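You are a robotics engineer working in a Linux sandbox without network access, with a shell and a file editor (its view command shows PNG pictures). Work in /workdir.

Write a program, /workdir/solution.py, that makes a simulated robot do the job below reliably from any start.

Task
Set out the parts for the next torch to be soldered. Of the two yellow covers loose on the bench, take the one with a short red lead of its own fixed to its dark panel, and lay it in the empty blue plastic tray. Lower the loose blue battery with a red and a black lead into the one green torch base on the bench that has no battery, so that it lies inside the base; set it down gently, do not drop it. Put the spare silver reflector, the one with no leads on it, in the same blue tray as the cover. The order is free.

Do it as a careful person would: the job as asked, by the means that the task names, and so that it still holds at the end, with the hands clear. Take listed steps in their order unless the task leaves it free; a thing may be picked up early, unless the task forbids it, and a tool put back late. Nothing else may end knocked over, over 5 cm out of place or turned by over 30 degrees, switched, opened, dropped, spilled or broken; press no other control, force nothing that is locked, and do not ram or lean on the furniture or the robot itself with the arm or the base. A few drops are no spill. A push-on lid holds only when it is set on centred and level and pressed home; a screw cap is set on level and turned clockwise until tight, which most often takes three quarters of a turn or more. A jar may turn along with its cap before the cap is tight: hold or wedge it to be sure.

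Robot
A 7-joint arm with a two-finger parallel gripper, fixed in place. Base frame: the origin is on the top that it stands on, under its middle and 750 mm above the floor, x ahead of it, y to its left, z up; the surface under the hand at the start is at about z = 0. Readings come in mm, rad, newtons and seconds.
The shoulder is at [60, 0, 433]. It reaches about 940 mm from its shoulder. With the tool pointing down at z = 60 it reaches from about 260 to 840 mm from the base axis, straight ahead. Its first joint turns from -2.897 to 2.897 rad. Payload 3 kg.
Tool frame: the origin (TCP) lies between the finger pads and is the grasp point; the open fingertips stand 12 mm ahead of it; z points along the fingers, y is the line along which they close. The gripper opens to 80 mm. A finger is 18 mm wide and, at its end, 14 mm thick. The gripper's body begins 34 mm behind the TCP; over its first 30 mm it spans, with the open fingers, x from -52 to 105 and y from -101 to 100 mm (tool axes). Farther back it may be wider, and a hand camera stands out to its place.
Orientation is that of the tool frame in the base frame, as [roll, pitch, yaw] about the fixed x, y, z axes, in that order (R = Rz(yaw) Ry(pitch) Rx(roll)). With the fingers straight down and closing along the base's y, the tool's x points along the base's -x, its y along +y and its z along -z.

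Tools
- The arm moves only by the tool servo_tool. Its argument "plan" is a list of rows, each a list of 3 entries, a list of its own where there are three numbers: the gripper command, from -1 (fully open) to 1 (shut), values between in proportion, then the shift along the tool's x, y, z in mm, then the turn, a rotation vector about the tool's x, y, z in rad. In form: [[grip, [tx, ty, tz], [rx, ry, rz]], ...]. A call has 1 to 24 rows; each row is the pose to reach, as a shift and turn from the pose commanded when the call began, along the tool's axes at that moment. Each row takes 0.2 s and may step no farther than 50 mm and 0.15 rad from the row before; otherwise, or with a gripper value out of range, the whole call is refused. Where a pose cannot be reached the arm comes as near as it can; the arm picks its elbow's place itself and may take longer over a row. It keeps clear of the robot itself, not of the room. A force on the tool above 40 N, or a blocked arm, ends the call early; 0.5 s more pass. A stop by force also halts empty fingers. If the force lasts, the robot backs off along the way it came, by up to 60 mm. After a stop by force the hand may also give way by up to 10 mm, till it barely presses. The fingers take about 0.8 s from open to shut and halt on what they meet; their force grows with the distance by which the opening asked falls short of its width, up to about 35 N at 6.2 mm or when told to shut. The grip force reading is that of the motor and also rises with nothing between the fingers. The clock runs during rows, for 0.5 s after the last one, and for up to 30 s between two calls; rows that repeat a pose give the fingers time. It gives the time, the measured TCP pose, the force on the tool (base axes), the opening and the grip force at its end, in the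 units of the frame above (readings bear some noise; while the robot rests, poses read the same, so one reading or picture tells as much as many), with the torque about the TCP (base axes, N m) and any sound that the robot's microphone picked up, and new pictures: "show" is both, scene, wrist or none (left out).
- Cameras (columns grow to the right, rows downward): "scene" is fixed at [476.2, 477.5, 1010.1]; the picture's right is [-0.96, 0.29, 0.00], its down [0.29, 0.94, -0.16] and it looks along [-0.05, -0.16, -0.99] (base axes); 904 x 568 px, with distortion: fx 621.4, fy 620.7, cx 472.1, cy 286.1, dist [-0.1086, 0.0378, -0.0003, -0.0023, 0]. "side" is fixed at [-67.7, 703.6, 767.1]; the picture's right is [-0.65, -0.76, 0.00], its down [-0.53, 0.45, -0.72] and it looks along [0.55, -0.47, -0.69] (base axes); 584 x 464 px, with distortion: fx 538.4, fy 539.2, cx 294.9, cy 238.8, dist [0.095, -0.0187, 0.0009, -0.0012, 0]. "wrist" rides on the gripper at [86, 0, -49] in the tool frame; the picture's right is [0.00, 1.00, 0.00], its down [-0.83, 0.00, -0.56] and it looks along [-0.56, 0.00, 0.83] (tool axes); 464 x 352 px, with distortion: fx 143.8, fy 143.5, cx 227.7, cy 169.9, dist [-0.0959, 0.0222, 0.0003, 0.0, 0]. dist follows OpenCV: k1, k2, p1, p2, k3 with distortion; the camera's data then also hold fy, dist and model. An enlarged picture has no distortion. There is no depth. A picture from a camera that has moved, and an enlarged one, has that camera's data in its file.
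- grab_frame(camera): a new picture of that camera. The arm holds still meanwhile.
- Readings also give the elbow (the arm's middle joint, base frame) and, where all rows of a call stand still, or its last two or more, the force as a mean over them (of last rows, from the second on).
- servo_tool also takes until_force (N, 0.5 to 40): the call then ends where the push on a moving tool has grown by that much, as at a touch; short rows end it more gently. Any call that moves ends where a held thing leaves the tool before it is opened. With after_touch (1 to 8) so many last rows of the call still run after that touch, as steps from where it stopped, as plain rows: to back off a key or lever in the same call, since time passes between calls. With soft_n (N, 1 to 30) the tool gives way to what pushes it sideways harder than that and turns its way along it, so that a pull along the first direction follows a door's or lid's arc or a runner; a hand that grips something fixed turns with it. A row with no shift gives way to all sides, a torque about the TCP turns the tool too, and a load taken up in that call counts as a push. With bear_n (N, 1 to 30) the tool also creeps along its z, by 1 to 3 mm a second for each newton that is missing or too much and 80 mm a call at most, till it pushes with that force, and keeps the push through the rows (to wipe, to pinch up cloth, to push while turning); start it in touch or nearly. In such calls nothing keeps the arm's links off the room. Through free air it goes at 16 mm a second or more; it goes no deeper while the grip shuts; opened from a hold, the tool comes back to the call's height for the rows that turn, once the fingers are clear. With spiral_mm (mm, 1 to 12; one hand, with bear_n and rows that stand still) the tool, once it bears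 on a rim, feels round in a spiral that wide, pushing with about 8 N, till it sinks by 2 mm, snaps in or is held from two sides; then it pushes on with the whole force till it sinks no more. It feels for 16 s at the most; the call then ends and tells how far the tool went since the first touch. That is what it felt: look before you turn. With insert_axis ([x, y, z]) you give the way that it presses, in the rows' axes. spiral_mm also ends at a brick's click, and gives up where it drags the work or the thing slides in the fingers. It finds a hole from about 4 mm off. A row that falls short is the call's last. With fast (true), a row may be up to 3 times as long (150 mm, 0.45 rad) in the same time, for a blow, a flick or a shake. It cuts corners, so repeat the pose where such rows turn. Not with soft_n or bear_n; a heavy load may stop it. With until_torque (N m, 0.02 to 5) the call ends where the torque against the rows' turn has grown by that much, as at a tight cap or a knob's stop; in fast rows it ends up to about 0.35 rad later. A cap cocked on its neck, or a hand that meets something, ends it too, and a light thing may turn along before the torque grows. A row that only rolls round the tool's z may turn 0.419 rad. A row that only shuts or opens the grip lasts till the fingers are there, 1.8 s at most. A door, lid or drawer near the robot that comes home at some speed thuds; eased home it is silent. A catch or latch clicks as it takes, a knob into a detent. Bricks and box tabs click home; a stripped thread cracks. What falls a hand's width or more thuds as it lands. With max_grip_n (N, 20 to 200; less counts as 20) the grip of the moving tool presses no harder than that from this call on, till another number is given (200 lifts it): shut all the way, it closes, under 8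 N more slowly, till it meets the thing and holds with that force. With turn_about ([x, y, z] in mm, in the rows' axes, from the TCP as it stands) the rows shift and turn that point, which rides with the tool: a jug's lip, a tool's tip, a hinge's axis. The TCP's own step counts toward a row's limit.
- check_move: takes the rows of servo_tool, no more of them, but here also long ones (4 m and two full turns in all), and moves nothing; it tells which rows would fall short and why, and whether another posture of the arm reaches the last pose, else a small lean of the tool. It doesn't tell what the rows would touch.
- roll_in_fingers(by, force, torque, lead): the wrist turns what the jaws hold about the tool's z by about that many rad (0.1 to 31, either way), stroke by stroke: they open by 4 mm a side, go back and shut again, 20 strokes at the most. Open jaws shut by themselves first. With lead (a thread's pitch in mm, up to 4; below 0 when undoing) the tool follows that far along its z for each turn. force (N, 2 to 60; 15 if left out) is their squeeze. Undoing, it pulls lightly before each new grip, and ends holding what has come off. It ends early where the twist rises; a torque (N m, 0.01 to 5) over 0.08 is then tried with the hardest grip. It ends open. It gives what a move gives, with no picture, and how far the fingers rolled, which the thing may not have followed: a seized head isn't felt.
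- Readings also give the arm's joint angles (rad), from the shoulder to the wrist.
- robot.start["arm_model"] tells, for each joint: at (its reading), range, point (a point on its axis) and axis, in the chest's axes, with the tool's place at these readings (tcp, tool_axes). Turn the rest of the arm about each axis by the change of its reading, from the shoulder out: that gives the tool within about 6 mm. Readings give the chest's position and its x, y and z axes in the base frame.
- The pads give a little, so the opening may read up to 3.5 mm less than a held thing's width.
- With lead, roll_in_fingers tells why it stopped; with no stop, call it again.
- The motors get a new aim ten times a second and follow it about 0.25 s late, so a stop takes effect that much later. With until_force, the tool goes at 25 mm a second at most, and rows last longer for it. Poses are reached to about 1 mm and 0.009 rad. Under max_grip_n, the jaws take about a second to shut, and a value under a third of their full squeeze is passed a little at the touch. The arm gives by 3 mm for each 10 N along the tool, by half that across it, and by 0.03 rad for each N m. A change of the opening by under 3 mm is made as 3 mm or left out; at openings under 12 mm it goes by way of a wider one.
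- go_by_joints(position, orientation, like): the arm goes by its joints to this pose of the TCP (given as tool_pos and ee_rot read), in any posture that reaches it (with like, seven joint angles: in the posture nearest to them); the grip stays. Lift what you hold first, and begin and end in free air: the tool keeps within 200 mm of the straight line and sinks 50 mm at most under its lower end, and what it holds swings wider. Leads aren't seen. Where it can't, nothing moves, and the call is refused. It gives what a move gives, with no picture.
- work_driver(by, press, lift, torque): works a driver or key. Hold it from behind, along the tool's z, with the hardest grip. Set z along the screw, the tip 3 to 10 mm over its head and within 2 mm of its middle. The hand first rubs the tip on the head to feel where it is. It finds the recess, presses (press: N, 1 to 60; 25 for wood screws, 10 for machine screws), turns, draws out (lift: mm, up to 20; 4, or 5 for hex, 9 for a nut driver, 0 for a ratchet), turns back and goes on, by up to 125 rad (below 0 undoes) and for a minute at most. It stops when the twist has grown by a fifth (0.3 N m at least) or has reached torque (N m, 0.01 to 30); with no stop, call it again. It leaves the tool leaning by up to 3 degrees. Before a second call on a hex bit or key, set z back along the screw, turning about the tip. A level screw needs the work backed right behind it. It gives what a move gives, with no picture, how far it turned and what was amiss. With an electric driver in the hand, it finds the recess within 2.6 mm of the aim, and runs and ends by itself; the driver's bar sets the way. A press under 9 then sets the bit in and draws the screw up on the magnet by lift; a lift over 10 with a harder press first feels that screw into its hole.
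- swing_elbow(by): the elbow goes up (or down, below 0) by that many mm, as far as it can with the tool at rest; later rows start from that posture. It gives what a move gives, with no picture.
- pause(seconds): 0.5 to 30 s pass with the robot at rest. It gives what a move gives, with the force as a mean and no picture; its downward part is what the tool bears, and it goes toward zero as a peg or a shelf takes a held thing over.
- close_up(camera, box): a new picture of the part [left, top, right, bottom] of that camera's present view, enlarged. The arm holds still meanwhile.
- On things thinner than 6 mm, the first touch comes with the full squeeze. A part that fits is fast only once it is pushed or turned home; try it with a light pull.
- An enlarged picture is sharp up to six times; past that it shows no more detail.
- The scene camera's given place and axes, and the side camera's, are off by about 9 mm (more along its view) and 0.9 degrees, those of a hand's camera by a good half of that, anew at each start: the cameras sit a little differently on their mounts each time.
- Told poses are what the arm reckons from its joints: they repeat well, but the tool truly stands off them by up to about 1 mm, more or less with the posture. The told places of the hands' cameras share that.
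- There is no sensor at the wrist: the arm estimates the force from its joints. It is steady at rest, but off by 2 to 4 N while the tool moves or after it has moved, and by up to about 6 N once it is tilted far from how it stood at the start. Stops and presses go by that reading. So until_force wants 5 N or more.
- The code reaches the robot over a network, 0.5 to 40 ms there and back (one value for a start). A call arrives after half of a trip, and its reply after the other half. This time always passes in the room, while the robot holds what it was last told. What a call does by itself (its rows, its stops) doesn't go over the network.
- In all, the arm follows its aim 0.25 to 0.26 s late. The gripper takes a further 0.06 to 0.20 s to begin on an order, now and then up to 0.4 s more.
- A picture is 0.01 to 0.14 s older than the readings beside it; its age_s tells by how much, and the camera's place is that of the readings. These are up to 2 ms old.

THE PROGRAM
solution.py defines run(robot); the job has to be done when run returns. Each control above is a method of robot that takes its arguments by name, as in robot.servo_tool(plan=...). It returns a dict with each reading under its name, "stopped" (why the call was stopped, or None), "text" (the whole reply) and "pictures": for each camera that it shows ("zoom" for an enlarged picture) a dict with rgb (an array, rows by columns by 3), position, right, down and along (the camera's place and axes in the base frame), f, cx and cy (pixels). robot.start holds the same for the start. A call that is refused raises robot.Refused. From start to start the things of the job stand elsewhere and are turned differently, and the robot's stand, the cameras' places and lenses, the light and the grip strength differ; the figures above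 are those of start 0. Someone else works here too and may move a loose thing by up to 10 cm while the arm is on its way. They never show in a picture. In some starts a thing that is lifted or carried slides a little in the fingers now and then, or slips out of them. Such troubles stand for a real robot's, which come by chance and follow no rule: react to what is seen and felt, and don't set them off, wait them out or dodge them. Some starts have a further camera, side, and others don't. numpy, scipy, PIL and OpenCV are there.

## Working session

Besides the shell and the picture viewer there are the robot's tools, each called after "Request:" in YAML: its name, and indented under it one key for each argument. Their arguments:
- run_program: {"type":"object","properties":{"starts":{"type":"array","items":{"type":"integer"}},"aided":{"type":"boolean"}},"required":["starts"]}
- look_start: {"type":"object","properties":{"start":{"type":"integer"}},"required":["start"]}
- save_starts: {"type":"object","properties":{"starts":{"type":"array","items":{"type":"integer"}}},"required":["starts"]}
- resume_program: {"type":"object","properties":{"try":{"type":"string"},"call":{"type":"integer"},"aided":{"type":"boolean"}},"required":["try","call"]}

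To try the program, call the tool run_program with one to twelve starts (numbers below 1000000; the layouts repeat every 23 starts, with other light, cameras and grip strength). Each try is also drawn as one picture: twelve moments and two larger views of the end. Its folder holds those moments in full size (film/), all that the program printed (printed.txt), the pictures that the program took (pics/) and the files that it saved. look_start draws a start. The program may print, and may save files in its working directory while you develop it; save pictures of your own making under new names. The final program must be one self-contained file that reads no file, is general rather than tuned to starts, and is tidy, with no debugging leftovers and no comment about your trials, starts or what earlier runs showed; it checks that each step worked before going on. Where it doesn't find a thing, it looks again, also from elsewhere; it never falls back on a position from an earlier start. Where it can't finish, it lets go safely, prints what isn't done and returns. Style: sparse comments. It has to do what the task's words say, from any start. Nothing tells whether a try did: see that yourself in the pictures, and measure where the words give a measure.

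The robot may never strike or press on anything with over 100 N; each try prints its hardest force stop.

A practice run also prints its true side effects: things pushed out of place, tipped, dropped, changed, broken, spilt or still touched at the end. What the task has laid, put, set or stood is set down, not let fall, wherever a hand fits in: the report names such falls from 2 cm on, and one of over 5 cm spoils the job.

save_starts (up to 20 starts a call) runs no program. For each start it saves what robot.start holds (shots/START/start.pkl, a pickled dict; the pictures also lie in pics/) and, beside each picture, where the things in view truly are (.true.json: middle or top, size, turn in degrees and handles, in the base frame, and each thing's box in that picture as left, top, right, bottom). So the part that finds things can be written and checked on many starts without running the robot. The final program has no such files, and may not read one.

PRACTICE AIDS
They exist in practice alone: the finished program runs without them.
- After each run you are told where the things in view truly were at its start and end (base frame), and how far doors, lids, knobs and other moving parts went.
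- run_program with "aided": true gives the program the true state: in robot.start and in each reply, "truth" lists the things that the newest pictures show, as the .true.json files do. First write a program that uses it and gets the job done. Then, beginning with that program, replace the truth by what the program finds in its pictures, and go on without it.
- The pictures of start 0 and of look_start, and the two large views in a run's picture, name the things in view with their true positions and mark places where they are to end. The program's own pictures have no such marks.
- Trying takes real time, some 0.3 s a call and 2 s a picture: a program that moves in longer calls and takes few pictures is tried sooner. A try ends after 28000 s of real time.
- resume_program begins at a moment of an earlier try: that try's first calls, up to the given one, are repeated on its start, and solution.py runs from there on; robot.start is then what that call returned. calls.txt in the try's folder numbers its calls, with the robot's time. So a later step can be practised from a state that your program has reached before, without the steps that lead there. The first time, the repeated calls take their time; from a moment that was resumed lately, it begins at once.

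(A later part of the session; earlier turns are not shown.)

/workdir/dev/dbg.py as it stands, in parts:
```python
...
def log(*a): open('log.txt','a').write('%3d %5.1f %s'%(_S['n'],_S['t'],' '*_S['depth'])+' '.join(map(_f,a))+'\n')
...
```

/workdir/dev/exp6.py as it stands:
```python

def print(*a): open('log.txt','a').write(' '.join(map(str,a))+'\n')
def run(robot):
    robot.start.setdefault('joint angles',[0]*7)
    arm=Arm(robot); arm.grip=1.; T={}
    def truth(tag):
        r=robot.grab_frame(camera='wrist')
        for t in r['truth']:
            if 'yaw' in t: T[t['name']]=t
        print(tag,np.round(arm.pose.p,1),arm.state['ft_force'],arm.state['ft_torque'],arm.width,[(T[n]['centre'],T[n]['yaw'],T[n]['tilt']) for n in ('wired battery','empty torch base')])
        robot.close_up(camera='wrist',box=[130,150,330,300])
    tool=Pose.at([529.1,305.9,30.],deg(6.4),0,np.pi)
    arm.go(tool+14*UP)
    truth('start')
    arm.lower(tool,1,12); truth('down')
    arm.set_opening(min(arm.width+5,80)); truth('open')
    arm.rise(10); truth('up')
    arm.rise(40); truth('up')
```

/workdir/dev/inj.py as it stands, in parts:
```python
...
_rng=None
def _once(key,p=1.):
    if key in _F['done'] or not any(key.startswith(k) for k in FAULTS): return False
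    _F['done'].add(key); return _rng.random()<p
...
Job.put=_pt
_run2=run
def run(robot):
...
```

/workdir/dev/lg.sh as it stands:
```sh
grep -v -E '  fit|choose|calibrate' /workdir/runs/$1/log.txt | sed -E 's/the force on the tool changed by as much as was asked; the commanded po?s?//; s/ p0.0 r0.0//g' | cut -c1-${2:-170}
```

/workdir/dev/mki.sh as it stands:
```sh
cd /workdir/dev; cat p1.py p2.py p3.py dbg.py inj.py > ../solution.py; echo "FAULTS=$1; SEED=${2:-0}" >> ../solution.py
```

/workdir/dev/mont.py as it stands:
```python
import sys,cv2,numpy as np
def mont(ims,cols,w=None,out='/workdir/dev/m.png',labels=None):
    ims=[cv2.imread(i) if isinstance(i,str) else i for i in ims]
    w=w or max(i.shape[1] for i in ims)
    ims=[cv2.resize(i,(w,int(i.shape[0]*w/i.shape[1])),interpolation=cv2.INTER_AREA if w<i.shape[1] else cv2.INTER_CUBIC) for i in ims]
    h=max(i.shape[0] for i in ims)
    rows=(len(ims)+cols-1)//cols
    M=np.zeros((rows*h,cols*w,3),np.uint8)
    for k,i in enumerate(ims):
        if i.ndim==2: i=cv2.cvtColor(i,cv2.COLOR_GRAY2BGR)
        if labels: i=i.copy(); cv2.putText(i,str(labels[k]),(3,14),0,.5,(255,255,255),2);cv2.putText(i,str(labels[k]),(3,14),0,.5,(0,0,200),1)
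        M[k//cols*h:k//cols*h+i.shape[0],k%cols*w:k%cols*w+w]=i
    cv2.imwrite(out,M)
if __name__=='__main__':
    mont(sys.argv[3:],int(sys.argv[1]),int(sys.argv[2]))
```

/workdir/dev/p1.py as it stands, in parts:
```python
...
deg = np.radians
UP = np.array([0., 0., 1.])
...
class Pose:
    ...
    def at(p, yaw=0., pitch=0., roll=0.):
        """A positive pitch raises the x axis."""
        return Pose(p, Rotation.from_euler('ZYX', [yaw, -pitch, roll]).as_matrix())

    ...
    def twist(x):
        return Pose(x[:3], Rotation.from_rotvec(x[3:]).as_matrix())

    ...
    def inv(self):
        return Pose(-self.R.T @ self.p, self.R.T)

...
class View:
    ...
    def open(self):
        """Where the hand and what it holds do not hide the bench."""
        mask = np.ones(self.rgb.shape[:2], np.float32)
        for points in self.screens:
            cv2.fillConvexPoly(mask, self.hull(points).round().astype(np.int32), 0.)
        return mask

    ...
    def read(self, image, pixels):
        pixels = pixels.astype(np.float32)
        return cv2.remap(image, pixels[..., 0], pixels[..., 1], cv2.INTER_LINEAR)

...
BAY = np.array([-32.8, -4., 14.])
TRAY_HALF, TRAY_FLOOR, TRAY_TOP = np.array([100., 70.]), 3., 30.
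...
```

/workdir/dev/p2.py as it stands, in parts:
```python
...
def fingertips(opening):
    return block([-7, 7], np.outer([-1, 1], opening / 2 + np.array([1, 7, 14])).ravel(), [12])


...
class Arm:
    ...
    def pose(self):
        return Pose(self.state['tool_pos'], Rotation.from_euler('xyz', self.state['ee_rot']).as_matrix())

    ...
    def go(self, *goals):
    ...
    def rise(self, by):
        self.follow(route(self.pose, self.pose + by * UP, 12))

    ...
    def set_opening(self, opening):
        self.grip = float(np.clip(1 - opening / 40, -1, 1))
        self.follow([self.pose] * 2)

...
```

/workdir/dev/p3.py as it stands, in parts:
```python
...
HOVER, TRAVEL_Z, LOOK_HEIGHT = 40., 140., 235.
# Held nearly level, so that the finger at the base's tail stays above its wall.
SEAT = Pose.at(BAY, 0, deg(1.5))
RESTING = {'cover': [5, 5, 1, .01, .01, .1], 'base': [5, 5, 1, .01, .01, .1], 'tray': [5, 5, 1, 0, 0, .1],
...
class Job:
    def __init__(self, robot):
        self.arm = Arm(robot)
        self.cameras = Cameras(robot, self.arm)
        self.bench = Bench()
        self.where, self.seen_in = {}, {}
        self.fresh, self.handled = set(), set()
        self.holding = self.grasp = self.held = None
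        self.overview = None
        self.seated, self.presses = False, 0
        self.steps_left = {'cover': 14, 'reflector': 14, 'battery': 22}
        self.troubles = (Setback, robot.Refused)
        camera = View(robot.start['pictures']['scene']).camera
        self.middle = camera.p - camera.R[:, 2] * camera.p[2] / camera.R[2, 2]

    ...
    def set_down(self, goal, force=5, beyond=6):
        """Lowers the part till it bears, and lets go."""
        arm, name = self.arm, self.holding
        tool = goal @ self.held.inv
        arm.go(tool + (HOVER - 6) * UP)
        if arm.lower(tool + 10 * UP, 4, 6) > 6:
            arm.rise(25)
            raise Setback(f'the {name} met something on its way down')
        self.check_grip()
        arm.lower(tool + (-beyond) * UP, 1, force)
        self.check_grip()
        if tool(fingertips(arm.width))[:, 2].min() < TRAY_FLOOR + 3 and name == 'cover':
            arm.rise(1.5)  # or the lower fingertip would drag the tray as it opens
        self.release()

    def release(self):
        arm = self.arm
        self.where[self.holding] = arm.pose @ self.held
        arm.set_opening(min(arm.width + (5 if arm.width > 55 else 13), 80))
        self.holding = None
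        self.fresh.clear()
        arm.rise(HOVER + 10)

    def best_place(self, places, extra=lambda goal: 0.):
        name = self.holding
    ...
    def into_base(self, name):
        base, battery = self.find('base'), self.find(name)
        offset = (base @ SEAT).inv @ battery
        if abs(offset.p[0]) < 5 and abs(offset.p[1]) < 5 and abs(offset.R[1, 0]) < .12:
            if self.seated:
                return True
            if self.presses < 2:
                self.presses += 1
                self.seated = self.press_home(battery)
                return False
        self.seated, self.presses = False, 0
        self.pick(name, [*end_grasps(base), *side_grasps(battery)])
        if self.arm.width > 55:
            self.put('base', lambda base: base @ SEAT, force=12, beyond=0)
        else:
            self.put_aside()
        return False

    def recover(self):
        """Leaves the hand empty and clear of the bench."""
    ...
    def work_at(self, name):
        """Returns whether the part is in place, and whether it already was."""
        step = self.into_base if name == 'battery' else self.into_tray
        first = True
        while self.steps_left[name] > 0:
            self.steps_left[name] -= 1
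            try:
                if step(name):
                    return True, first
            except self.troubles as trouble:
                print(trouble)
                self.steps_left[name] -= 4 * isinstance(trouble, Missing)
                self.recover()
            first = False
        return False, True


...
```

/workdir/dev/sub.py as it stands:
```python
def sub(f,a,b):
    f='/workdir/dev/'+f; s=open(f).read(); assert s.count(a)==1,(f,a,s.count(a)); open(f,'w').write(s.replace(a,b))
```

Request:
run_program:
  starts: [69,73,76]
  aided: true

```text
start 69: the program ran to its end; ended at 267 s after 266 calls; force stops 0; side effects: none; picture: runs/026_start69/film.png
truly, at the start (base frame, mm): cover with a red lead middle [654.0, 537.0, 10.0], turned -5.0 degrees; finished goods tray middle [306.0, 338.0, 15.0], turned -99.0 degrees; wired battery middle [731.0, 480.0, 9.0], turned 19.0 degrees; empty torch base middle [531.0, 257.0, 11.0], turned 128.0 degrees; spare reflector middle [480.0, 399.0, 14.0], turned -159.0 degrees; battery clip middle [547.0, 224.0, 14.0], slid to -0.0 (shut 0.0, open 2.0); torch button middle [505.0, 255.0, 16.0], slid to -0.0 (shut 0.0, open 2.0); torch base with white tape middle [722.0, 285.0, 11.0], turned -17.0 degrees; led strip middle [616.0, 386.0, 1.0], turned -50.0 degrees; led strip middle [667.0, 396.0, 1.0], turned 5.0 degrees; yellow torch cover middle [759.0, 332.0, 9.0], turned -12.0 degrees
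truly, at the end (base frame, mm): cover with a red lead middle [301.0, 323.0, 12.0], turned 170.0 degrees; finished goods tray middle [306.0, 338.0, 15.0], turned -99.0 degrees; wired battery middle [556.0, 232.0, 15.0], turned 130.0 degrees; empty torch base middle [533.0, 254.0, 11.0], turned 130.0 degrees; spare reflector middle [352.0, 368.0, 17.0], turned -154.0 degrees; red lead middle [283.0, 334.0, 16.0], turned to -2.3 degrees (shut 0.0, open 360.0); red lead middle [295.0, 330.0, 15.0], turned to -1.3 degrees (shut 0.0, open 360.0); red lead middle [308.0, 324.0, 12.0], turned to -0.6 degrees (shut 0.0, open 360.0); reflector middle [323.0, 530.0, 17.0], turned to -0.0 degrees (shut 0.0, open 360.0); reflector lead middle [417.0, 528.0, 22.0], turned to -0.0 degrees (shut 0.0, open 360.0); reflector lead middle [332.0, 561.0, 23.0], turned to 0.0 degrees (shut 0.0, open 360.0); reflector lead middle [313.0, 575.0, 19.0], turned to 0.0 degrees (shut 0.0, open 360.0); torch button middle [452.0, 516.0, 17.0], slid to -0.0 (shut 0.0, open 2.0); reflector middle [287.0, 578.0, 17.0], turned to -0.1 degrees (shut 0.0, open 360.0); torch button middle [407.0, 565.0, 17.0], slid to -0.0 (shut 0.0, open 2.0); green torch base middle [457.0, 541.0, 11.0], turned -156.0 degrees
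truly, parts that move: battery clip slides from 0 (shut) to 2 (open) mm: -0 at the start, -0 to 1.5 on the way, 0.9 at the end; torch button slides from 0 (shut) to 2 (open) mm: -0 at the start, -0 to -0 on the way, -0 at the end; reflector lead turns from 0 (shut) to 360 (open) degrees: 0 at the start, 0 to 0 on the way, 0 at the end; reflector lead turns from 0 (shut) to 360 (open) degrees: -0 at the start, -0 to -0 on the way, -0 at the end; reflector lead turns from 0 (shut) to 360 (open) degrees: 0 at the start, 0 to 0 on the way, 0 at the end; reflector turns from 0 (shut) to 360 (open) degrees: -0 at the start, -0 to -0 on the way, 0 at the end; reflector lead turns from 0 (shut) to 360 (open) degrees: 0 at the start, 0 to 0 on the way, -0 at the end; reflector lead turns from 0 (shut) to 360 (open) degrees: 0 at the start, 0 to 0 on the way, 0 at the end
[18] the cover has been moved
[74] the reflector has been moved
[149] no pose within reach
[266] All three parts are in place.

start 73: the program ran to its end; ended at 241 s after 220 calls; force stops 1, the hardest at 40 N; side effects: none; picture: runs/026_start73/film.png
truly, at the start (base frame, mm): cover with a red lead middle [654.0, 587.0, 10.0], turned -5.0 degrees; finished goods tray middle [200.0, 358.0, 15.0], turned 91.0 degrees; wired battery middle [731.0, 530.0, 9.0], turned 19.0 degrees; empty torch base middle [460.0, 443.0, 11.0], turned -178.0 degrees; spare reflector middle [440.0, 308.0, 14.0], turned -76.0 degrees; conveyor switch middle [6.0, 622.0, 69.0], turned to -24.0 degrees (shut -24.0, open 24.0); grey soldering station plug middle [-120.0, 533.0, 14.0], turned 0.0 degrees; grey station solder reel middle [-260.0, 591.0, 127.0], turned 0.0 degrees; grey soldering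 station cord middle [-170.0, 543.0, 8.0]; grey station feed button middle [-206.0, 423.0, 54.0], slid to -0.0 (shut 0.0, open 3.0); grey soldering station middle [-240.0, 512.0, 81.0], turned 90.0 degrees; grey station switch middle [-274.0, 437.0, 119.0], turned to -24.0 degrees (shut -24.0, open 24.0); grey station temperature dial middle [-240.0, 414.0, 48.0], turned to 162.0 degrees (shut 0.0, open 270.0); reflector middle [287.0, 628.0, 17.0], turned to -0.1 degrees (shut 0.0, open 360.0); reflector middle [323.0, 580.0, 17.0], turned to -0.0 degrees (shut 0.0, open 360.0); reflector middle [255.0, 731.0, 15.0], turned to 0.0 degrees (shut 0.0, open 360.0)
truly, at the end (base frame, mm): cover with a red lead middle [197.0, 378.0, 12.0], turned 180.0 degrees; finished goods tray middle [200.0, 364.0, 15.0], turned 91.0 degrees; wired battery middle [492.0, 446.0, 14.0], turned -178.0 degrees; empty torch base middle [460.0, 441.0, 11.0], turned -178.0 degrees; spare reflector middle [182.0, 328.0, 17.0], turned -61.0 degrees; red lead middle [178.0, 385.0, 16.0], turned to -2.4 degrees (shut 0.0, open 360.0); red lead middle [191.0, 383.0, 15.0], turned to -1.6 degrees (shut 0.0, open 360.0); red lead middle [204.0, 379.0, 12.0], turned to -0.8 degrees (shut 0.0, open 360.0); conveyor switch middle [6.0, 622.0, 69.0], turned to -24.0 degrees (shut -24.0, open 24.0); reflector middle [323.0, 580.0, 17.0], turned to -0.0 degrees (shut 0.0, open 360.0); reflector middle [287.0, 628.0, 17.0], turned to -0.1 degrees (shut 0.0, open 360.0); torch button middle [446.0, 419.0, 17.0], slid to -0.0 (shut 0.0, open 2.0); grey soldering station plug middle [-120.0, 533.0, 14.0], turned 0.0 degrees; battery clip middle [495.0, 434.0, 14.0], slid to 0.8 (shut 0.0, open 2.0);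 grey station feed button middle [-206.0, 423.0, 54.0], slid to -0.0 (shut 0.0, open 3.0); reflector middle [255.0, 731.0, 15.0], turned to 0.0 degrees (shut 0.0, open 360.0)
truly, parts that move: conveyor switch turns from -24 (shut) to 24 (open) degrees: -24 at the start, -24 to -24 on the way, -24 at the end; grey station feed button slides from 0 (shut) to 3 (open) mm: -0 at the start, -0 to -0 on the way, -0 at the end; grey station switch turns from -24 (shut) to 24 (open) degrees: -24 at the start, -24 to -24 on the way, -24 at the end; grey station temperature dial turns from 0 (shut) to 270 (open) degrees: 162 at the start, 162 to 162 on the way, 162 at the end; reflector turns from 0 (shut) to 360 (open) degrees: -0.1 at the start, -0.1 to -0.1 on the way, -0.1 at the end; reflector turns from 0 (shut) to 360 (open) degrees: -0 at the start, -0 to -0 on the way, -0 at the end; reflector turns from 0 (shut) to 360 (open) degrees: 0 at the start, 0 to 0 on the way, 0 at the end; reflector turns from 0 (shut) to 360 (open) degrees: -0 at the start, -0 to -0 on the way, -0 at the end
[13] the cover has been moved
[69] the reflector has been moved
[126] the battery has been moved
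[220] All three parts are in place.

start 76: the program ran to its end; ended at 237 s after 223 calls; force stops 1, the hardest at 40 N; side effects: none; picture: runs/026_start76/film.png
truly, at the start (base frame, mm): cover with a red lead middle [654.0, 487.0, 10.0], turned -5.0 degrees; finished goods tray middle [201.0, 342.0, 15.0], turned -59.0 degrees; wired battery middle [731.0, 430.0, 9.0], turned 19.0 degrees; empty torch base middle [552.0, 277.0, 11.0], turned -1.0 degrees; spare reflector middle [397.0, 333.0, 14.0], turned -179.0 degrees; black lead middle [629.0, 270.0, 18.0], turned to 5.4 degrees (shut 0.0, open 360.0); black lead middle [670.0, 257.0, 22.0], turned to 10.8 degrees (shut 0.0, open 360.0); black lead middle [711.0, 245.0, 23.0], turned to -8.2 degrees (shut 0.0, open 360.0); torch base with white tape middle [722.0, 235.0, 11.0], turned -17.0 degrees; reflector lead middle [760.0, 230.0, 22.0], turned to -0.1 degrees (shut 0.0, open 360.0); led strip middle [616.0, 336.0, 1.0], turned -50.0 degrees; yellow torch cover middle [759.0, 282.0, 9.0], turned -12.0 degrees; reflector middle [826.0, 191.0, 9.0], turned to 0.1 degrees (shut 0.0, open 360.0); led strip middle [667.0, 346.0, 1.0], turned 5.0 degrees; led strip middle [679.0, 370.0, 1.0], turned -47.0 degrees; solder wire middle [697.0, 374.0, 1.0], turned to -0.0 degrees (shut 0.0, open 360.0)
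truly, at the end (base frame, mm): cover with a red lead middle [208.0, 328.0, 12.0], turned -149.0 degrees; finished goods tray middle [201.0, 342.0, 15.0], turned -59.0 degrees; wired battery middle [521.0, 273.0, 15.0], turned -1.0 degrees; empty torch base middle [552.0, 276.0, 11.0], turned -1.0 degrees; spare reflector middle [215.0, 393.0, 17.0], turned -148.0 degrees; reflector middle [287.0, 528.0, 17.0], turned to -0.1 degrees (shut 0.0, open 360.0); red lead middle [200.0, 329.0, 15.0], turned to -1.3 degrees (shut 0.0, open 360.0); red lead middle [213.0, 333.0, 12.0], turned to -0.6 degrees (shut 0.0, open 360.0); red lead middle [188.0, 325.0, 16.0], turned to -2.0 degrees (shut 0.0, open 360.0); reflector middle [323.0, 480.0, 17.0], turned to -0.0 degrees (shut 0.0, open 360.0); conveyor switch middle [6.0, 522.0, 69.0], turned to -24.0 degrees (shut -24.0, open 24.0); reflector lead middle [348.0, 476.0, 20.0], turned to 0.0 degrees (shut 0.0, open 360.0); reflector lead middle [356.0, 510.0, 23.0], turned to 0.0 degrees (shut 0.0, open 360.0); reflector lead middle [370.0, 460.0, 25.0], turned to 0.0 degrees (shut 0.0, open 360.0); reflector middle [255.0, 631.0, 15.0], turned to 0.0 degrees (shut 0.0, open 360.0); reflector lead middle [378.0, 521.0, 22.0], turned to -0.0 degrees (shut 0.0, open 360.0)
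truly, parts that move: black lead turns from 0 (shut) to 360 (open) degrees: 5.4 at the start, 5.4 to 5.5 on the way, 5.5 at the end; black lead turns from 0 (shut) to 360 (open) degrees: 10.8 at the start, 10.8 to 10.8 on the way, 10.8 at the end; black lead turns from 0 (shut) to 360 (open) degrees: -8.2 at the start, -8.2 to -8.2 on the way, -8.2 at the end; reflector lead turns from 0 (shut) to 360 (open) degrees: -0.1 at the start, -0.1 to -0 on the way, -0 at the end; reflector turns from 0 (shut) to 360 (open) degrees: 0.1 at the start, -0 to 0.1 on the way, -0 at the end; solder wire turns from 0 (shut) to 360 (open) degrees: -0 at the start, -0 to -0 on the way, -0 at the end; reflector turns from 0 (shut) to 360 (open) degrees: -0 at the start, -0 to -0 on the way, -0 at the end; reflector lead turns from 0 (shut) to 360 (open) degrees: 0 at the start, 0 to 0 on the way, 0 at the end
[19] the cover has been moved
[74] the reflector has been moved
[131] the battery has been moved
[223] All three parts are in place.
```

```bash
cd /workdir; for s in 73 76; do sh dev/lg.sh 026_start$s 200 | grep -v look_over | grep -B9 -A3 'passed its limit' | cut -c1-175; echo; done; sh dev/lg.sh 026_start73 200 | grep -v -E 'look_over|  stop|options' | awk '$1>=28 && $1<=66' | cut -c1-175
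```

```text
189 208.6   lower <493.4 445.4 40.7 y-88.3 p-0.0 r178.8> 4 6 -> 0.16 [-0.4, -0.5, 0.5] 63.70 [0.7, 0.9, 0.1, 1.8, -0.2, 0.5, -0.7]
190 211.5   lower <493.4 445.4 30.7 y-88.3 p-0.0 r178.8> 1 12 -> 2.06 [-0.9, 1.0, 7.3] 63.70 [0.7, 0.9, 0.1, 1.8, -0.2, 0.5, -0.7]
192 214.6  set_down <493.3 447.2 14.0 y-178.5 p1.5 r0.0> -> None
192 214.6 into_base battery -> False
196 217.7  examine base <460.6 439.3 0.0 y180.0> -> <462.0 440.5 0.0 y-178.7 p-0.0 r-0.0> | <460.6 442.3 0.0 y-178.5 p-0.0 r0.0> true [460.0, 441.0, 11.0] -178.00 4
198 217.7  examine battery <497.5 444.9 9.0 y0.0> -> <493.9 444.8 18.1 y-178.7 p3.5 r-0.0> | <493.5 446.9 16.1 y-178.6 p1.8 r0.1> true [493.0, 446.0, 17.0] -178.00 11
198 217.7     options ((0.00 [225.6, 0.0, -0.0] 621.38) (inf [45.6, 0.0, -0.0] 621.38))
202 221.7   confirm base -> True | <461.0 440.3 0.0 y-178.7 p-0.0 r0.0> true [460.0, 441.0, 11.0] -178.00 4
203 224.0   lower <493.9 444.8 49.0 y-88.7 p0.0 r180.0> 4 6 -> 0.50 [-0.3, -0.9, 2.1] 0.00 [0.7, 0.9, 0.1, 1.8, -0.2, 0.4, -0.6]
204 228.3    stop stopped in row 19: the force on the tool passed its limit at 40 N (the readings are from a [494.8, 445.3, 36.3] [1.7, -1.2, 3.6] 0.00
205 230.2    stop stopped in row 7:  [494.9, 445.2, 36.3] [1.1, -1.4, 3.3] 0.00
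205 230.2   lower <493.9 444.8 30.0 y-88.7 p0.0 r180.0> 1 12 -> 6.30 [1.1, -1.4, 3.3] 0.00 [0.7, 0.9, 0.1, 1.8, -0.2, 0.4, -0.6]
206 231.5  press_home <493.9 444.8 18.1 y-178.7 p3.5 r-0.0> -> True

192 205.2   lower <518.4 271.5 39.8 y-91.6 p-0.0 r-177.9> 4 6 -> -0.39 [-0.1, 1.3, -1.4] 64.00 [0.6, 0.8, -0.1, 2.2, 0.2, 0.2, -1.1]
193 207.9   lower <518.4 271.5 29.8 y-91.6 p-0.0 r-177.9> 1 12 -> 2.61 [-1.0, 2.1, 4.2] 64.00 [0.6, 0.8, -0.1, 2.2, 0.2, 0.2, -1.1]
195 211.0  set_down <519.0 271.7 14.0 y-0.7 p1.5 r-0.0> -> None
195 211.0 into_base battery -> False
199 214.1  examine base <551.8 275.3 0.0 y0.0> -> <551.5 274.3 0.0 y-1.6> | <551.8 275.3 0.0 y-0.7 p-0.0 r-0.0> true [552.0, 276.0, 11.0] -1.00 4
201 214.1  examine battery <516.7 269.6 9.0 y0.0> -> <519.0 271.5 19.6 y-1.6 p3.9 r0.1> | <518.7 271.6 16.6 y-0.9 p1.9 r0.2> true [519.0, 273.0, 17.0] -1.00 12
201 214.1     options ((0.00 [237.8, 0.0, -0.0] 533.24) (inf [57.8, 0.0, -0.0] 533.24))
205 218.0   confirm base -> True | <552.0 274.0 0.0 y-1.6 p-0.0 r-0.0> true [552.0, 276.0, 11.0] -1.00 4
206 220.3   lower <519.0 271.5 49.0 y-91.6 p0.0 r180.0> 4 6 -> 0.40 [0.4, 0.5, -0.7] 0.00 [0.6, 0.7, -0.1, 2.2, 0.2, 0.2, -1.1]
207 224.2    stop stopped in row 18: the force on the tool passed its limit at 40 N (the readings are from a [518.9, 271.4, 36.1] [-1.0, 0.4, 0.5] 0.00
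208 226.2    stop stopped in row 7:  [519.3, 271.6, 36.1] [-1.2, 0.3, -0.2] 0.00
208 226.2   lower <519.0 271.5 30.0 y-91.6 p0.0 r180.0> 1 12 -> 6.10 [-1.2, 0.3, -0.2] 0.00 [0.6, 0.8, -0.1, 2.1, 0.2, 0.2, -1.1]
209 227.5  press_home <519.0 271.5 19.6 y-1.6 p3.9 r0.1> -> True

 29  35.4  confirm cover -> True | <653.5 588.1 0.0 y-5.9 p-0.0 r-0.0> true [654.0, 587.0, 10.0] -5.00 175
 31  39.0  lower <618.7 591.7 20.8 y-5.9 p25.0 r-172.0> 4 6 -> -0.75 [-0.5, -1.5, 1.4] 54.10 [0.8, 1.5, 0.1, 0.8, -0.7, 0.6, -1.7]
 34  42.0  check_hold -> None slide [0.3, -1.2, -1.3] [-3.8, -0.2, -5.2] w 38.60 z 60.80
 34  42.0  INJECT moved tray [-59.8, -50.3, 0.0]
 38  49.0  check_hold -> None slide [0.3, -0.8, -1.7] [-4.9, -0.1, -5.4] w 38.60 z 62.70
 39  49.0  confirm tray -> False | <141.0 307.9 0.0 y-1.8> true [200.0, 358.0, 15.0] 91.00 0
 42  52.1  examine tray <204.0 352.9 0.0 y0.0> -> <199.2 355.7 0.0 y0.4> | <141.0 307.9 0.0 y-1.8> true [200.0, 358.0, 15.0] 91.00 0
 45  54.0  examine tray <199.2 349.7 0.0 y0.0> -> <198.1 355.6 0.0 y0.4> | <141.0 307.9 0.0 y-1.8> true [200.0, 358.0, 15.0] 91.00 0
 48  56.9  check_hold -> None slide [0.3, -0.7, -0.6] [-3.4, -0.3, -4.7] w 38.60 z 62.40
 49  56.9  confirm tray -> True | <198.2 356.9 0.0 y0.1> true [200.0, 358.0, 15.0] 91.00 0
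 51  60.1   lower <233.0 374.7 33.2 y174.9 p24.4 r-166.4> 4 6 -> -0.05 [0.3, -0.6, 0.1] 38.60 [1.0, 0.7, 0.1, 2.3, 0.4, 0.6, 0.7]
 53  64.8   lower <233.0 374.7 17.2 y174.9 p24.4 r-166.4> 1 5 -> 6.05 [-0.9, -0.3, 2.9] 38.60 [1.0, 0.7, 0.1, 2.2, 0.4, 0.6, 0.7]
 56  68.3  set_down <198.1 373.9 3.0 y-179.9> -> None
 56  68.3 into_tray cover -> False
 60  72.0  examine tray <198.2 362.9 0.0 y0.0> -> <199.7 362.9 0.0 y0.3> | <198.2 356.9 0.0 y0.1> true [200.0, 364.0, 15.0] 91.00 0
 62  72.0  examine cover <197.8 377.1 0.0 y180.0> -> <198.1 377.4 0.0 y179.0 p-0.0 r0.0> | <197.8 374.1 3.7 y-180.0 p-0.1 r-0.2> true [197.0, 378.0, 12.0] 180.00 176
 62  72.0 into_tray cover -> True
 65  75.2  examine reflector <439.1 307.2 26.6 y0.0 p90.0 r0.0> -> <439.5 307.6 26.6 y-149.4 p90.0 r149.4> | None true [440.0, 308.0, 14.0] -76.00 0
 65  75.2  INJECT moved reflector [67.8, 22.7, 0.0]
```

```bash
cd /workdir; for r in runs/018_* runs/019_* runs/02[456]_*; do f=$r/log.txt; a=$(grep -E 'lower .* 1 12 ->' $f | head -1 | sed -E 's/.*-> //; s/\] .*/]/'); b=$(grep -A30 -E 'lower .* 1 12 ->' $f | grep 'examine battery' | head -1 | sed -E 's/.*-> (<[^>]*>).*true/\1/; s/.*-> (<[^>]*>).*/\1/'); c=$(grep -c 'passed its limit' $f); echo "$r | $a | $b | $c"; done
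```

```text
runs/018_start54 | 1.29 [-1.5, -1.4, 4.5] | <562.7 295.5 11.7 y89.6 p6.2 r0.0> [564.0, 296.0, 15.0] 90.00 6 | 0
runs/018_start56 | 0.85 [0.0, -1.2, 2.5] | <555.4 215.6 13.0 y87.4 p6.3 r0.1> [556.0, 217.0, 14.0] 87.00 12 | 0
runs/018_start57 | 1.22 [-2.1, -1.3, 4.0] | <548.6 337.5 9.0 y-113.2 p-0.0 r-0.0> [549.0, 336.0, 16.0] -113.00 13 | 0
runs/018_start58 | 2.14 [-0.3, 0.6, 7.1] | <524.4 348.7 9.0 y-87.1 p-0.0 r0.0> [525.0, 347.0, 17.0] -87.00 12 | 0
runs/018_start59 | 0.75 [4.3, -1.2, 3.7] | <517.2 405.1 9.0 y174.8 p0.0 r-0.0> [516.0, 405.0, 16.0] 174.00 12 | 0
runs/018_start60 | 0.85 [1.7, -0.2, 3.4] | <545.8 223.3 12.6 y0.6 p0.6 r-0.0> [546.0, 223.0, 15.0] 1.00 5 | 0
runs/019_start107 | 0.84 [0.1, 0.3, 3.7] | <573.8 299.2 9.0 y122.4 p0.0 r-0.0> | 0
runs/019_start108 | 2.78 [-1.2, -1.2, 7.8] | <510.0 215.6 9.0 y-151.8 p0.0 r0.0> | 0
runs/019_start110 | 0.32 [-1.5, -0.4, 2.4] | <543.1 311.9 9.0 y102.8 p-0.0 r0.0> | 0
runs/019_start111 | 2.81 [-0.9, -1.2, 4.5] | <514.6 372.5 9.0 y-2.3 p-0.0 r-0.0> | 0
runs/019_start112 | 0.03 [-1.2, -0.8, 1.0] | <534.3 292.0 9.0 y95.1 p0.0 r-0.0> | 0
runs/019_start114 | 1.28 [0.1, -2.2, 2.0] | <497.7 396.5 14.0 y172.1 p1.2 r-0.0> | 0
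runs/024_start61 | 6.50 [0.5, 1.0, 0.2] | <574.2 304.5 15.4 y122.3 p5.2 r-0.1> [574.0, 305.0, 14.0] 122.00 56 | 1
runs/024_start62 | 1.08 [0.2, 0.5, 4.2] | <505.9 213.5 16.0 y-151.6 p3.9 r0.1> [506.0, 213.0, 16.0] -152.00 102 | 0
runs/025_start61 | 2.37 [-1.2, 0.6, 4.8] | <571.2 301.7 19.6 y122.2 p4.3 r-0.1> [571.0, 302.0, 17.0] 122.00 12 | 0
runs/026_start69 | 2.14 [1.3, -0.5, 4.5] | <557.0 232.6 12.8 y129.5 p4.3 r0.0> [556.0, 232.0, 15.0] 130.00 32 | 0
runs/026_start73 | 2.06 [-0.9, 1.0, 7.3] | <493.9 444.8 18.1 y-178.7 p3.5 r-0.0> [493.0, 446.0, 17.0] -178.00 11 | 1
runs/026_start76 | 2.61 [-1.0, 2.1, 4.2] | <519.0 271.5 19.6 y-1.6 p3.9 r0.1> [519.0, 273.0, 17.0] -1.00 12 | 1
```

```bash
cd /workdir; python3 - <<'E'
s=open('dev/exp6.py').read()
s=s.replace("Pose.at([529.1,305.9,30.],deg(6.4),0,np.pi)\n    arm.go(tool+14*UP)","Pose.at([493.4,445.4,30.7-4],deg(-88.3),0,deg(178.8))")
s=s.replace("truth('down')","print(arm.state['stopped']); truth('down')")
open('dev/exp6.py','w').write(s)
E
cat dev/p1.py dev/p2.py dev/p3.py dev/exp6.py > solution.py
```

```text
(no output)
```

Request:
resume_program:
  try: "026_start73"
  call: 189
  aided: true

```text
start 73: the program ran to its end; ended at 218 s after 15 calls; force stops 0; side effects: none; picture: runs/027_start73/film.png
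truly, at the start (base frame, mm): cover with a red lead middle [654.0, 587.0, 10.0], turned -5.0 degrees; finished goods tray middle [200.0, 358.0, 15.0], turned 91.0 degrees; wired battery middle [731.0, 530.0, 9.0], turned 19.0 degrees; empty torch base middle [460.0, 443.0, 11.0], turned -178.0 degrees; spare reflector middle [440.0, 308.0, 14.0], turned -76.0 degrees; conveyor switch middle [6.0, 622.0, 69.0], turned to -24.0 degrees (shut -24.0, open 24.0); grey soldering station plug middle [-120.0, 533.0, 14.0], turned 0.0 degrees; grey station solder reel middle [-260.0, 591.0, 127.0], turned 0.0 degrees; grey soldering station cord middle [-170.0, 543.0, 8.0]; grey station feed button middle [-206.0, 423.0, 54.0], slid to -0.0 (shut 0.0, open 3.0); grey soldering station middle [-240.0, 512.0, 81.0], turned 90.0 degrees; grey station switch middle [-274.0, 437.0, 119.0], turned to -24.0 degrees (shut -24.0, open 24.0); grey station temperature dial middle [-240.0, 414.0, 48.0], turned to 162.0 degrees (shut 0.0, open 270.0); reflector middle [287.0, 628.0, 17.0], turned to -0.1 degrees (shut 0.0, open 360.0); reflector middle [323.0, 580.0, 17.0], turned to -0.0 degrees (shut 0.0, open 360.0); reflector middle [255.0, 731.0, 15.0], turned to 0.0 degrees (shut 0.0, open 360.0)
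truly, at the end (base frame, mm): cover with a red lead middle [197.0, 378.0, 12.0], turned 180.0 degrees; finished goods tray middle [200.0, 364.0, 15.0], turned 91.0 degrees; wired battery middle [491.0, 447.0, 15.0], turned -178.0 degrees; empty torch base middle [458.0, 442.0, 11.0], turned -178.0 degrees; spare reflector middle [182.0, 328.0, 17.0], turned -61.0 degrees; battery clip middle [493.0, 435.0, 14.0], slid to 1.3 (shut 0.0, open 2.0); black lead middle [450.0, 457.0, 28.0], turned to -6.9 degrees (shut 0.0, open 360.0); black lead middle [439.0, 451.0, 36.0], turned to -1.1 degrees (shut 0.0, open 360.0); red lead middle [456.0, 455.0, 21.0], turned to 56.6 degrees (shut 0.0, open 360.0); red lead middle [447.0, 460.0, 27.0], turned to 2.6 degrees (shut 0.0, open 360.0); red lead middle [438.0, 460.0, 36.0], turned to -0.7 degrees (shut 0.0, open 360.0); black lead middle [457.0, 457.0, 18.0], turned to 72.5 degrees (shut 0.0, open 360.0); torch button middle [444.0, 420.0, 17.0], slid to -0.0 (shut 0.0, open 2.0); solder wire middle [497.0, 539.0, 2.0], turned to -0.0 degrees (shut 0.0, open 360.0); reflector lug middle [383.0, 416.0, 25.0], slid to -0.0 (shut 0.0, open 2.0); solder wire middle [509.0, 552.0, 3.0], turned 0.0 degrees
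truly, parts that move: conveyor switch turns from -24 (shut) to 24 (open) degrees: -24 at the start, -24 to -24 on the way, -24 at the end; grey station feed button slides from 0 (shut) to 3 (open) mm: -0 at the start, -0 to -0 on the way, -0 at the end; grey station switch turns from -24 (shut) to 24 (open) degrees: -24 at the start, -24 to -24 on the way, -24 at the end; grey station temperature dial turns from 0 (shut) to 270 (open) degrees: 162 at the start, 162 to 162 on the way, 162 at the end; reflector turns from 0 (shut) to 360 (open) degrees: -0.1 at the start, -0.1 to -0.1 on the way, -0.1 at the end; reflector turns from 0 (shut) to 360 (open) degrees: -0 at the start, -0 to -0 on the way, -0 at the end; reflector turns from 0 (shut) to 360 (open) degrees: 0 at the start, 0 to 0 on the way, 0 at the end; reflector turns from 0 (shut) to 360 (open) degrees: -0 at the start, -0 to -0 on the way, -0 at the end
```

```bash
cd /workdir; cat runs/027_start73/log.txt; python3 dev/mont.py 3 440 $(ls runs/027_start73/pics/*zoom.png)
```

```text
start [493.1 445.9  41.1] [-0.4, -0.5, 0.5] [0.22, -0.01, 0.13] 63.7 [([493.0, 447.0, 25.0], -178.0, 11), ([460.0, 443.0, 11.0], -178.0, 4)]
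stopped in row 7: the force on the tool changed by as much as was asked; the commanded pose now lies on the row's line, as far along as the tool got
down [492.7 445.3  31.4] [-0.2, 1.0, 2.4] [-0.01, 0.13, 0.07] 63.7 [([492.0, 446.0, 15.0], -178.0, 11), ([459.0, 441.0, 11.0], -178.0, 4)]
open [493.1 445.4  31.4] [1.1, 0.9, 1.5] [0.01, 0.13, 0.03] 68.6 [([491.0, 447.0, 15.0], -178.0, 11), ([458.0, 442.0, 11.0], -178.0, 4)]
up [493.  444.9  40.5] [-0.9, -0.1, 0.2] [0.01, -0.05, -0.06] 68.6 [([491.0, 447.0, 15.0], -178.0, 11), ([458.0, 442.0, 11.0], -178.0, 4)]
up [492.3 444.9  80.8] [0.3, -1.0, 1.3] [0.18, 0.18, -0.01] 68.6 [([491.0, 447.0, 15.0], -178.0, 11), ([458.0, 442.0, 11.0], -178.0, 4)]
```

```bash
cd /workdir/dev; python3 - <<'E'
from sub import sub
sub('p3.py',"SEAT = Pose.at(BAY, 0, deg(1.5))","SEAT = Pose.at(BAY, 0, deg(2))")
sub('p3.py',"force=12, beyond=0)","force=12, beyond=4)")
sub('p3.py',"""        if tool(fingertips(arm.width))[:, 2].min() < TRAY_FLOOR + 3 and name == 'cover':
            arm.rise(1.5)  # or the lower fingertip would drag the tray as it opens
""","")
sub('p3.py',"""        self.where[self.holding] = arm.pose @ self.held
        arm.set_opening(min(arm.width + (5 if arm.width > 55 else 13), 80))
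""","""        self.where[self.holding] = arm.pose @ self.held
        opening = min(arm.width + (5 if arm.width > 55 else 13), 80)
        dip = TRAY_FLOOR - arm.pose(fingertips(opening))[:, 2].min()
        if dip > 0:
            arm.rise(dip + 1)  # a fingertip on the tray's floor would drag it along
        arm.set_opening(opening)
""")
sub('p3.py',"self.troubles = (Setback, robot.Refused)","self.troubles = (Setback, robot.Refused, ValueError, cv2.error)")
sub('p3.py',"""            self.steps_left[name] -= 1
            try:""","""            try:""")
sub('p3.py',"""                self.recover()
            first = False
""","""                self.recover()
            self.steps_left[name] -= 1
            first = False
""")
sub('inj.py',"_run2=run","""_confirm=Job.confirm
def _cf(self,name):
    r=_confirm(self,name)
    if r and not self.holding and name in('cover','reflector','battery') and _once('slide '+name+str(self.arm.width>75)):
        ends=self.arm.width>75
        T=self.arm.pose+(-HOVER)*UP
        tw=np.array([_rng.choice([-1,1])*_rng.uniform(2,4.5 if ends else 6),0,-_rng.uniform(0,2 if ends else 3.5),0,-_rng.uniform(-.15,.15)*(name!='cover' or .5),0])
        self.where[name]=T@Pose.twist(tw)@T.inv@self.where[name]; log('INJECT slide expect',-tw[:3],-np.degrees(tw[3:]))
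    return r
Job.confirm=_cf
_run2=run""")
E
sh mki.sh "('slide',)"
```

```text
(no output)
```

Request:
run_program:
  starts: [70,74,78]
  aided: true

```text
start 70: the program ran to its end; ended at 163 s after 149 calls; force stops 0; side effects: none; picture: runs/028_start70/film.png
truly, at the start (base frame, mm): cover with a red lead middle [654.0, 537.0, 10.0], turned -5.0 degrees; finished goods tray middle [300.0, 289.0, 15.0], turned -163.0 degrees; wired battery middle [731.0, 480.0, 9.0], turned 19.0 degrees; empty torch base middle [519.0, 255.0, 11.0], turned -28.0 degrees; spare reflector middle [518.0, 404.0, 14.0], turned -178.0 degrees; reflector middle [323.0, 530.0, 17.0], turned to -0.0 degrees (shut 0.0, open 360.0); reflector middle [287.0, 578.0, 17.0], turned to -0.1 degrees (shut 0.0, open 360.0); reflector lead middle [392.0, 518.0, 26.0], turned to -0.0 degrees (shut 0.0, open 360.0); conveyor switch middle [6.0, 572.0, 69.0], turned to -24.0 degrees (shut -24.0, open 24.0); torch button middle [407.0, 565.0, 17.0], slid to -0.0 (shut 0.0, open 2.0); torch button middle [452.0, 516.0, 17.0], slid to -0.0 (shut 0.0, open 2.0); reflector middle [255.0, 681.0, 15.0], turned to 0.0 degrees (shut 0.0, open 360.0); green torch base middle [413.0, 590.0, 11.0], turned -160.0 degrees; green torch base middle [457.0, 541.0, 11.0], turned -156.0 degrees; reflector lead middle [380.0, 640.0, 19.0], turned to 0.0 degrees (shut 0.0, open 360.0); reflector middle [349.0, 657.0, 15.0], turned to -0.0 degrees (shut 0.0, open 360.0)
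truly, at the end (base frame, mm): cover with a red lead middle [283.0, 283.0, 12.0], turned -73.0 degrees; finished goods tray middle [300.0, 289.0, 15.0], turned -163.0 degrees; wired battery middle [488.0, 268.0, 14.0], turned -28.0 degrees; empty torch base middle [519.0, 256.0, 11.0], turned -28.0 degrees; spare reflector middle [334.0, 280.0, 17.0], turned 124.0 degrees; red lead middle [280.0, 289.0, 13.0], turned to -0.4 degrees (shut 0.0, open 360.0); red lead middle [280.0, 275.0, 15.0], turned to -0.9 degrees (shut 0.0, open 360.0); red lead middle [282.0, 262.0, 16.0], turned to -1.4 degrees (shut 0.0, open 360.0); reflector lead middle [392.0, 518.0, 26.0], turned to -0.0 degrees (shut 0.0, open 360.0); reflector middle [323.0, 530.0, 17.0], turned to -0.0 degrees (shut 0.0, open 360.0); torch button middle [452.0, 516.0, 17.0], slid to -0.0 (shut 0.0, open 2.0); torch button middle [407.0, 565.0, 17.0], slid to -0.0 (shut 0.0, open 2.0); green torch base middle [457.0, 541.0, 11.0], turned -156.0 degrees; reflector middle [287.0, 578.0, 17.0], turned to -0.1 degrees (shut 0.0, open 360.0); black lead middle [601.0, 350.0, 9.0], turned to -0.0 degrees (shut 0.0, open 360.0); led strip middle [533.0, 520.0, 1.0], turned -65.0 degrees
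truly, parts that move: reflector turns from 0 (shut) to 360 (open) degrees: -0 at the start, -0 to -0 on the way, -0 at the end; reflector turns from 0 (shut) to 360 (open) degrees: -0.1 at the start, -0.1 to -0.1 on the way, -0.1 at the end; reflector lead turns from 0 (shut) to 360 (open) degrees: -0 at the start, -0 to -0 on the way, -0 at the end; conveyor switch turns from -24 (shut) to 24 (open) degrees: -24 at the start, -24 to -24 on the way, -24 at the end; torch button slides from 0 (shut) to 2 (open) mm: -0 at the start, -0 to -0 on the way, -0 at the end; reflector turns from 0 (shut) to 360 (open) degrees: 0 at the start, 0 to 0 on the way, 0 at the end; reflector lead turns from 0 (shut) to 360 (open) degrees: 0 at the start, 0 to 0 on the way, 0 at the end; reflector turns from 0 (shut) to 360 (open) degrees: -0 at the start, -0 to -0 on the way, -0 at the end
[149] All three parts are in place.

start 74: the program ran to its end; ended at 172 s after 148 calls; force stops 0; side effects: none; picture: runs/028_start74/film.png
truly, at the start (base frame, mm): cover with a red lead middle [754.0, 437.0, 10.0], turned -5.0 degrees; finished goods tray middle [315.0, 223.0, 15.0], turned 66.0 degrees; wired battery middle [831.0, 380.0, 9.0], turned 19.0 degrees; empty torch base middle [645.0, 254.0, 11.0], turned -89.0 degrees; spare reflector middle [528.0, 276.0, 14.0], turned -117.0 degrees; conveyor switch middle [106.0, 472.0, 69.0], turned to -24.0 degrees (shut -24.0, open 24.0); reflector middle [387.0, 478.0, 17.0], turned to -0.1 degrees (shut 0.0, open 360.0); reflector middle [423.0, 430.0, 17.0], turned to -0.0 degrees (shut 0.0, open 360.0); reflector middle [355.0, 581.0, 15.0], turned to 0.0 degrees (shut 0.0, open 360.0); reflector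 middle [449.0, 557.0, 15.0], turned to -0.0 degrees (shut 0.0, open 360.0); grey soldering station plug middle [-20.0, 383.0, 14.0], turned 0.0 degrees; green torch base middle [513.0, 490.0, 11.0], turned -160.0 degrees; torch button middle [491.0, 633.0, 47.0], slid to -0.0 (shut 0.0, open 2.0); reflector middle [177.0, 698.0, 8.0], turned to 0.4 degrees (shut 0.0, open 360.0)
truly, at the end (base frame, mm): cover with a red lead middle [307.0, 209.0, 12.0], turned 156.0 degrees; finished goods tray middle [315.0, 223.0, 15.0], turned 66.0 degrees; wired battery middle [640.0, 287.0, 15.0], turned -90.0 degrees; empty torch base middle [643.0, 255.0, 11.0], turned -90.0 degrees; spare reflector middle [367.0, 240.0, 17.0], turned -113.0 degrees; red lead middle [314.0, 207.0, 13.0], turned to -0.5 degrees (shut 0.0, open 360.0); reflector middle [423.0, 430.0, 17.0], turned to -0.0 degrees (shut 0.0, open 360.0); reflector middle [387.0, 478.0, 17.0], turned to -0.1 degrees (shut 0.0, open 360.0); green torch base middle [557.0, 441.0, 11.0], turned -156.0 degrees; green torch base middle [513.0, 490.0, 11.0], turned -160.0 degrees; led strip middle [633.0, 420.0, 1.0], turned -65.0 degrees; led strip middle [657.0, 418.0, 2.0], turned -134.0 degrees; led strip middle [716.0, 286.0, 1.0], turned -50.0 degrees; reflector lead middle [480.0, 540.0, 19.0], turned to 0.0 degrees (shut 0.0, open 360.0); reflector middle [449.0, 557.0, 15.0], turned to -0.0 degrees (shut 0.0, open 360.0); led strip middle [644.0, 478.0, 2.0], turned -58.0 degrees
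truly, parts that move: conveyor switch turns from -24 (shut) to 24 (open) degrees: -24 at the start, -24 to -24 on the way, -24 at the end; reflector turns from 0 (shut) to 360 (open) degrees: -0.1 at the start, -0.1 to -0.1 on the way, -0.1 at the end; reflector turns from 0 (shut) to 360 (open) degrees: -0 at the start, -0 to -0 on the way, -0 at the end; reflector turns from 0 (shut) to 360 (open) degrees: 0 at the start, 0 to 0 on the way, 0 at the end; reflector turns from 0 (shut) to 360 (open) degrees: -0 at the start, -0 to -0 on the way, -0 at the end; torch button slides from 0 (shut) to 2 (open) mm: -0 at the start, -0 to -0 on the way, -0 at the end; reflector turns from 0 (shut) to 360 (open) degrees: 0.4 at the start, 0.4 to 0.4 on the way, 0.4 at the end; reflector lead turns from 0 (shut) to 360 (open) degrees: 0 at the start, 0 to 0 on the way, 0 at the end
[148] All three parts are in place.

start 78: the program ran to its end; ended at 173 s after 146 calls; force stops 0; side effects: none; picture: runs/028_start78/film.png
truly, at the start (base frame, mm): cover with a red lead middle [487.0, -704.0, 10.0], turned -95.0 degrees; finished goods tray middle [232.0, -231.0, 15.0], turned 8.0 degrees; wired battery middle [430.0, -781.0, 9.0], turned -71.0 degrees; empty torch base middle [369.0, -490.0, 11.0], turned 98.0 degrees; spare reflector middle [198.0, -578.0, 14.0], turned -32.0 degrees; reflector middle [480.0, -373.0, 17.0], turned to -0.0 degrees (shut 0.0, open 360.0); reflector middle [528.0, -337.0, 17.0], turned to -0.1 degrees (shut 0.0, open 360.0); reflector lead middle [476.0, -398.0, 20.0], turned to 0.0 degrees (shut 0.0, open 360.0); reflector lead middle [468.0, -442.0, 26.0], turned to -0.0 degrees (shut 0.0, open 360.0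); conveyor switch middle [522.0, -56.0, 69.0], turned to -24.0 degrees (shut -24.0, open 24.0); reflector middle [631.0, -305.0, 15.0], turned to 0.0 degrees (shut 0.0, open 360.0); reflector lead middle [641.0, -327.0, 17.0], turned to 0.0 degrees (shut 0.0, open 360.0); reflector middle [607.0, -399.0, 15.0], turned to -0.0 degrees (shut 0.0, open 360.0); reflector lead middle [590.0, -430.0, 19.0], turned to 0.0 degrees (shut 0.0, open 360.0); reflector lug middle [639.0, -382.0, 23.0], slid to -0.0 (shut 0.0, open 2.0); reflector lead middle [656.0, -359.0, 21.0], turned to -0.0 degrees (shut 0.0, open 360.0)
truly, at the end (base frame, mm): cover with a red lead middle [250.0, -226.0, 12.0], turned 99.0 degrees; finished goods tray middle [233.0, -231.0, 15.0], turned 9.0 degrees; wired battery middle [379.0, -525.0, 14.0], turned 99.0 degrees; empty torch base middle [370.0, -489.0, 11.0], turned 99.0 degrees; spare reflector middle [203.0, -276.0, 17.0], turned -8.0 degrees; red lead middle [253.0, -233.0, 13.0], turned to -0.5 degrees (shut 0.0, open 360.0); red lead middle [254.0, -219.0, 15.0], turned to -1.0 degrees (shut 0.0, open 360.0); reflector middle [480.0, -373.0, 17.0], turned to -0.0 degrees (shut 0.0, open 360.0); reflector lead middle [476.0, -398.0, 20.0], turned to 0.0 degrees (shut 0.0, open 360.0); reflector lead middle [468.0, -442.0, 26.0], turned to -0.0 degrees (shut 0.0, open 360.0); reflector middle [528.0, -337.0, 17.0], turned to -0.1 degrees (shut 0.0, open 360.0); green torch base middle [491.0, -507.0, 11.0], turned 114.0 degrees; green torch base middle [540.0, -463.0, 11.0], turned 110.0 degrees; black lead middle [300.0, -651.0, 9.0], turned to -0.0 degrees (shut 0.0, open 360.0); led strip middle [470.0, -583.0, 1.0], turned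 -155.0 degrees; reflector lead middle [590.0, -430.0, 19.0], turned to 0.0 degrees (shut 0.0, open 360.0)
truly, parts that move: reflector turns from 0 (shut) to 360 (open) degrees: -0 at the start, -0 to -0 on the way, -0 at the end; reflector turns from 0 (shut) to 360 (open) degrees: -0.1 at the start, -0.1 to -0.1 on the way, -0.1 at the end; reflector lead turns from 0 (shut) to 360 (open) degrees: 0 at the start, 0 to 0 on the way, 0 at the end; reflector lead turns from 0 (shut) to 360 (open) degrees: -0 at the start, -0 to -0 on the way, -0 at the end; conveyor switch turns from -24 (shut) to 24 (open) degrees: -24 at the start, -24 to -24 on the way, -24 at the end; reflector turns from 0 (shut) to 360 (open) degrees: 0 at the start, 0 to 0 on the way, 0 at the end; reflector lead turns from 0 (shut) to 360 (open) degrees: 0 at the start, 0 to 0 on the way, 0 at the end; reflector turns from 0 (shut) to 360 (open) degrees: -0 at the start, -0 to -0 on the way, -0 at the end
[146] All three parts are in place.
```

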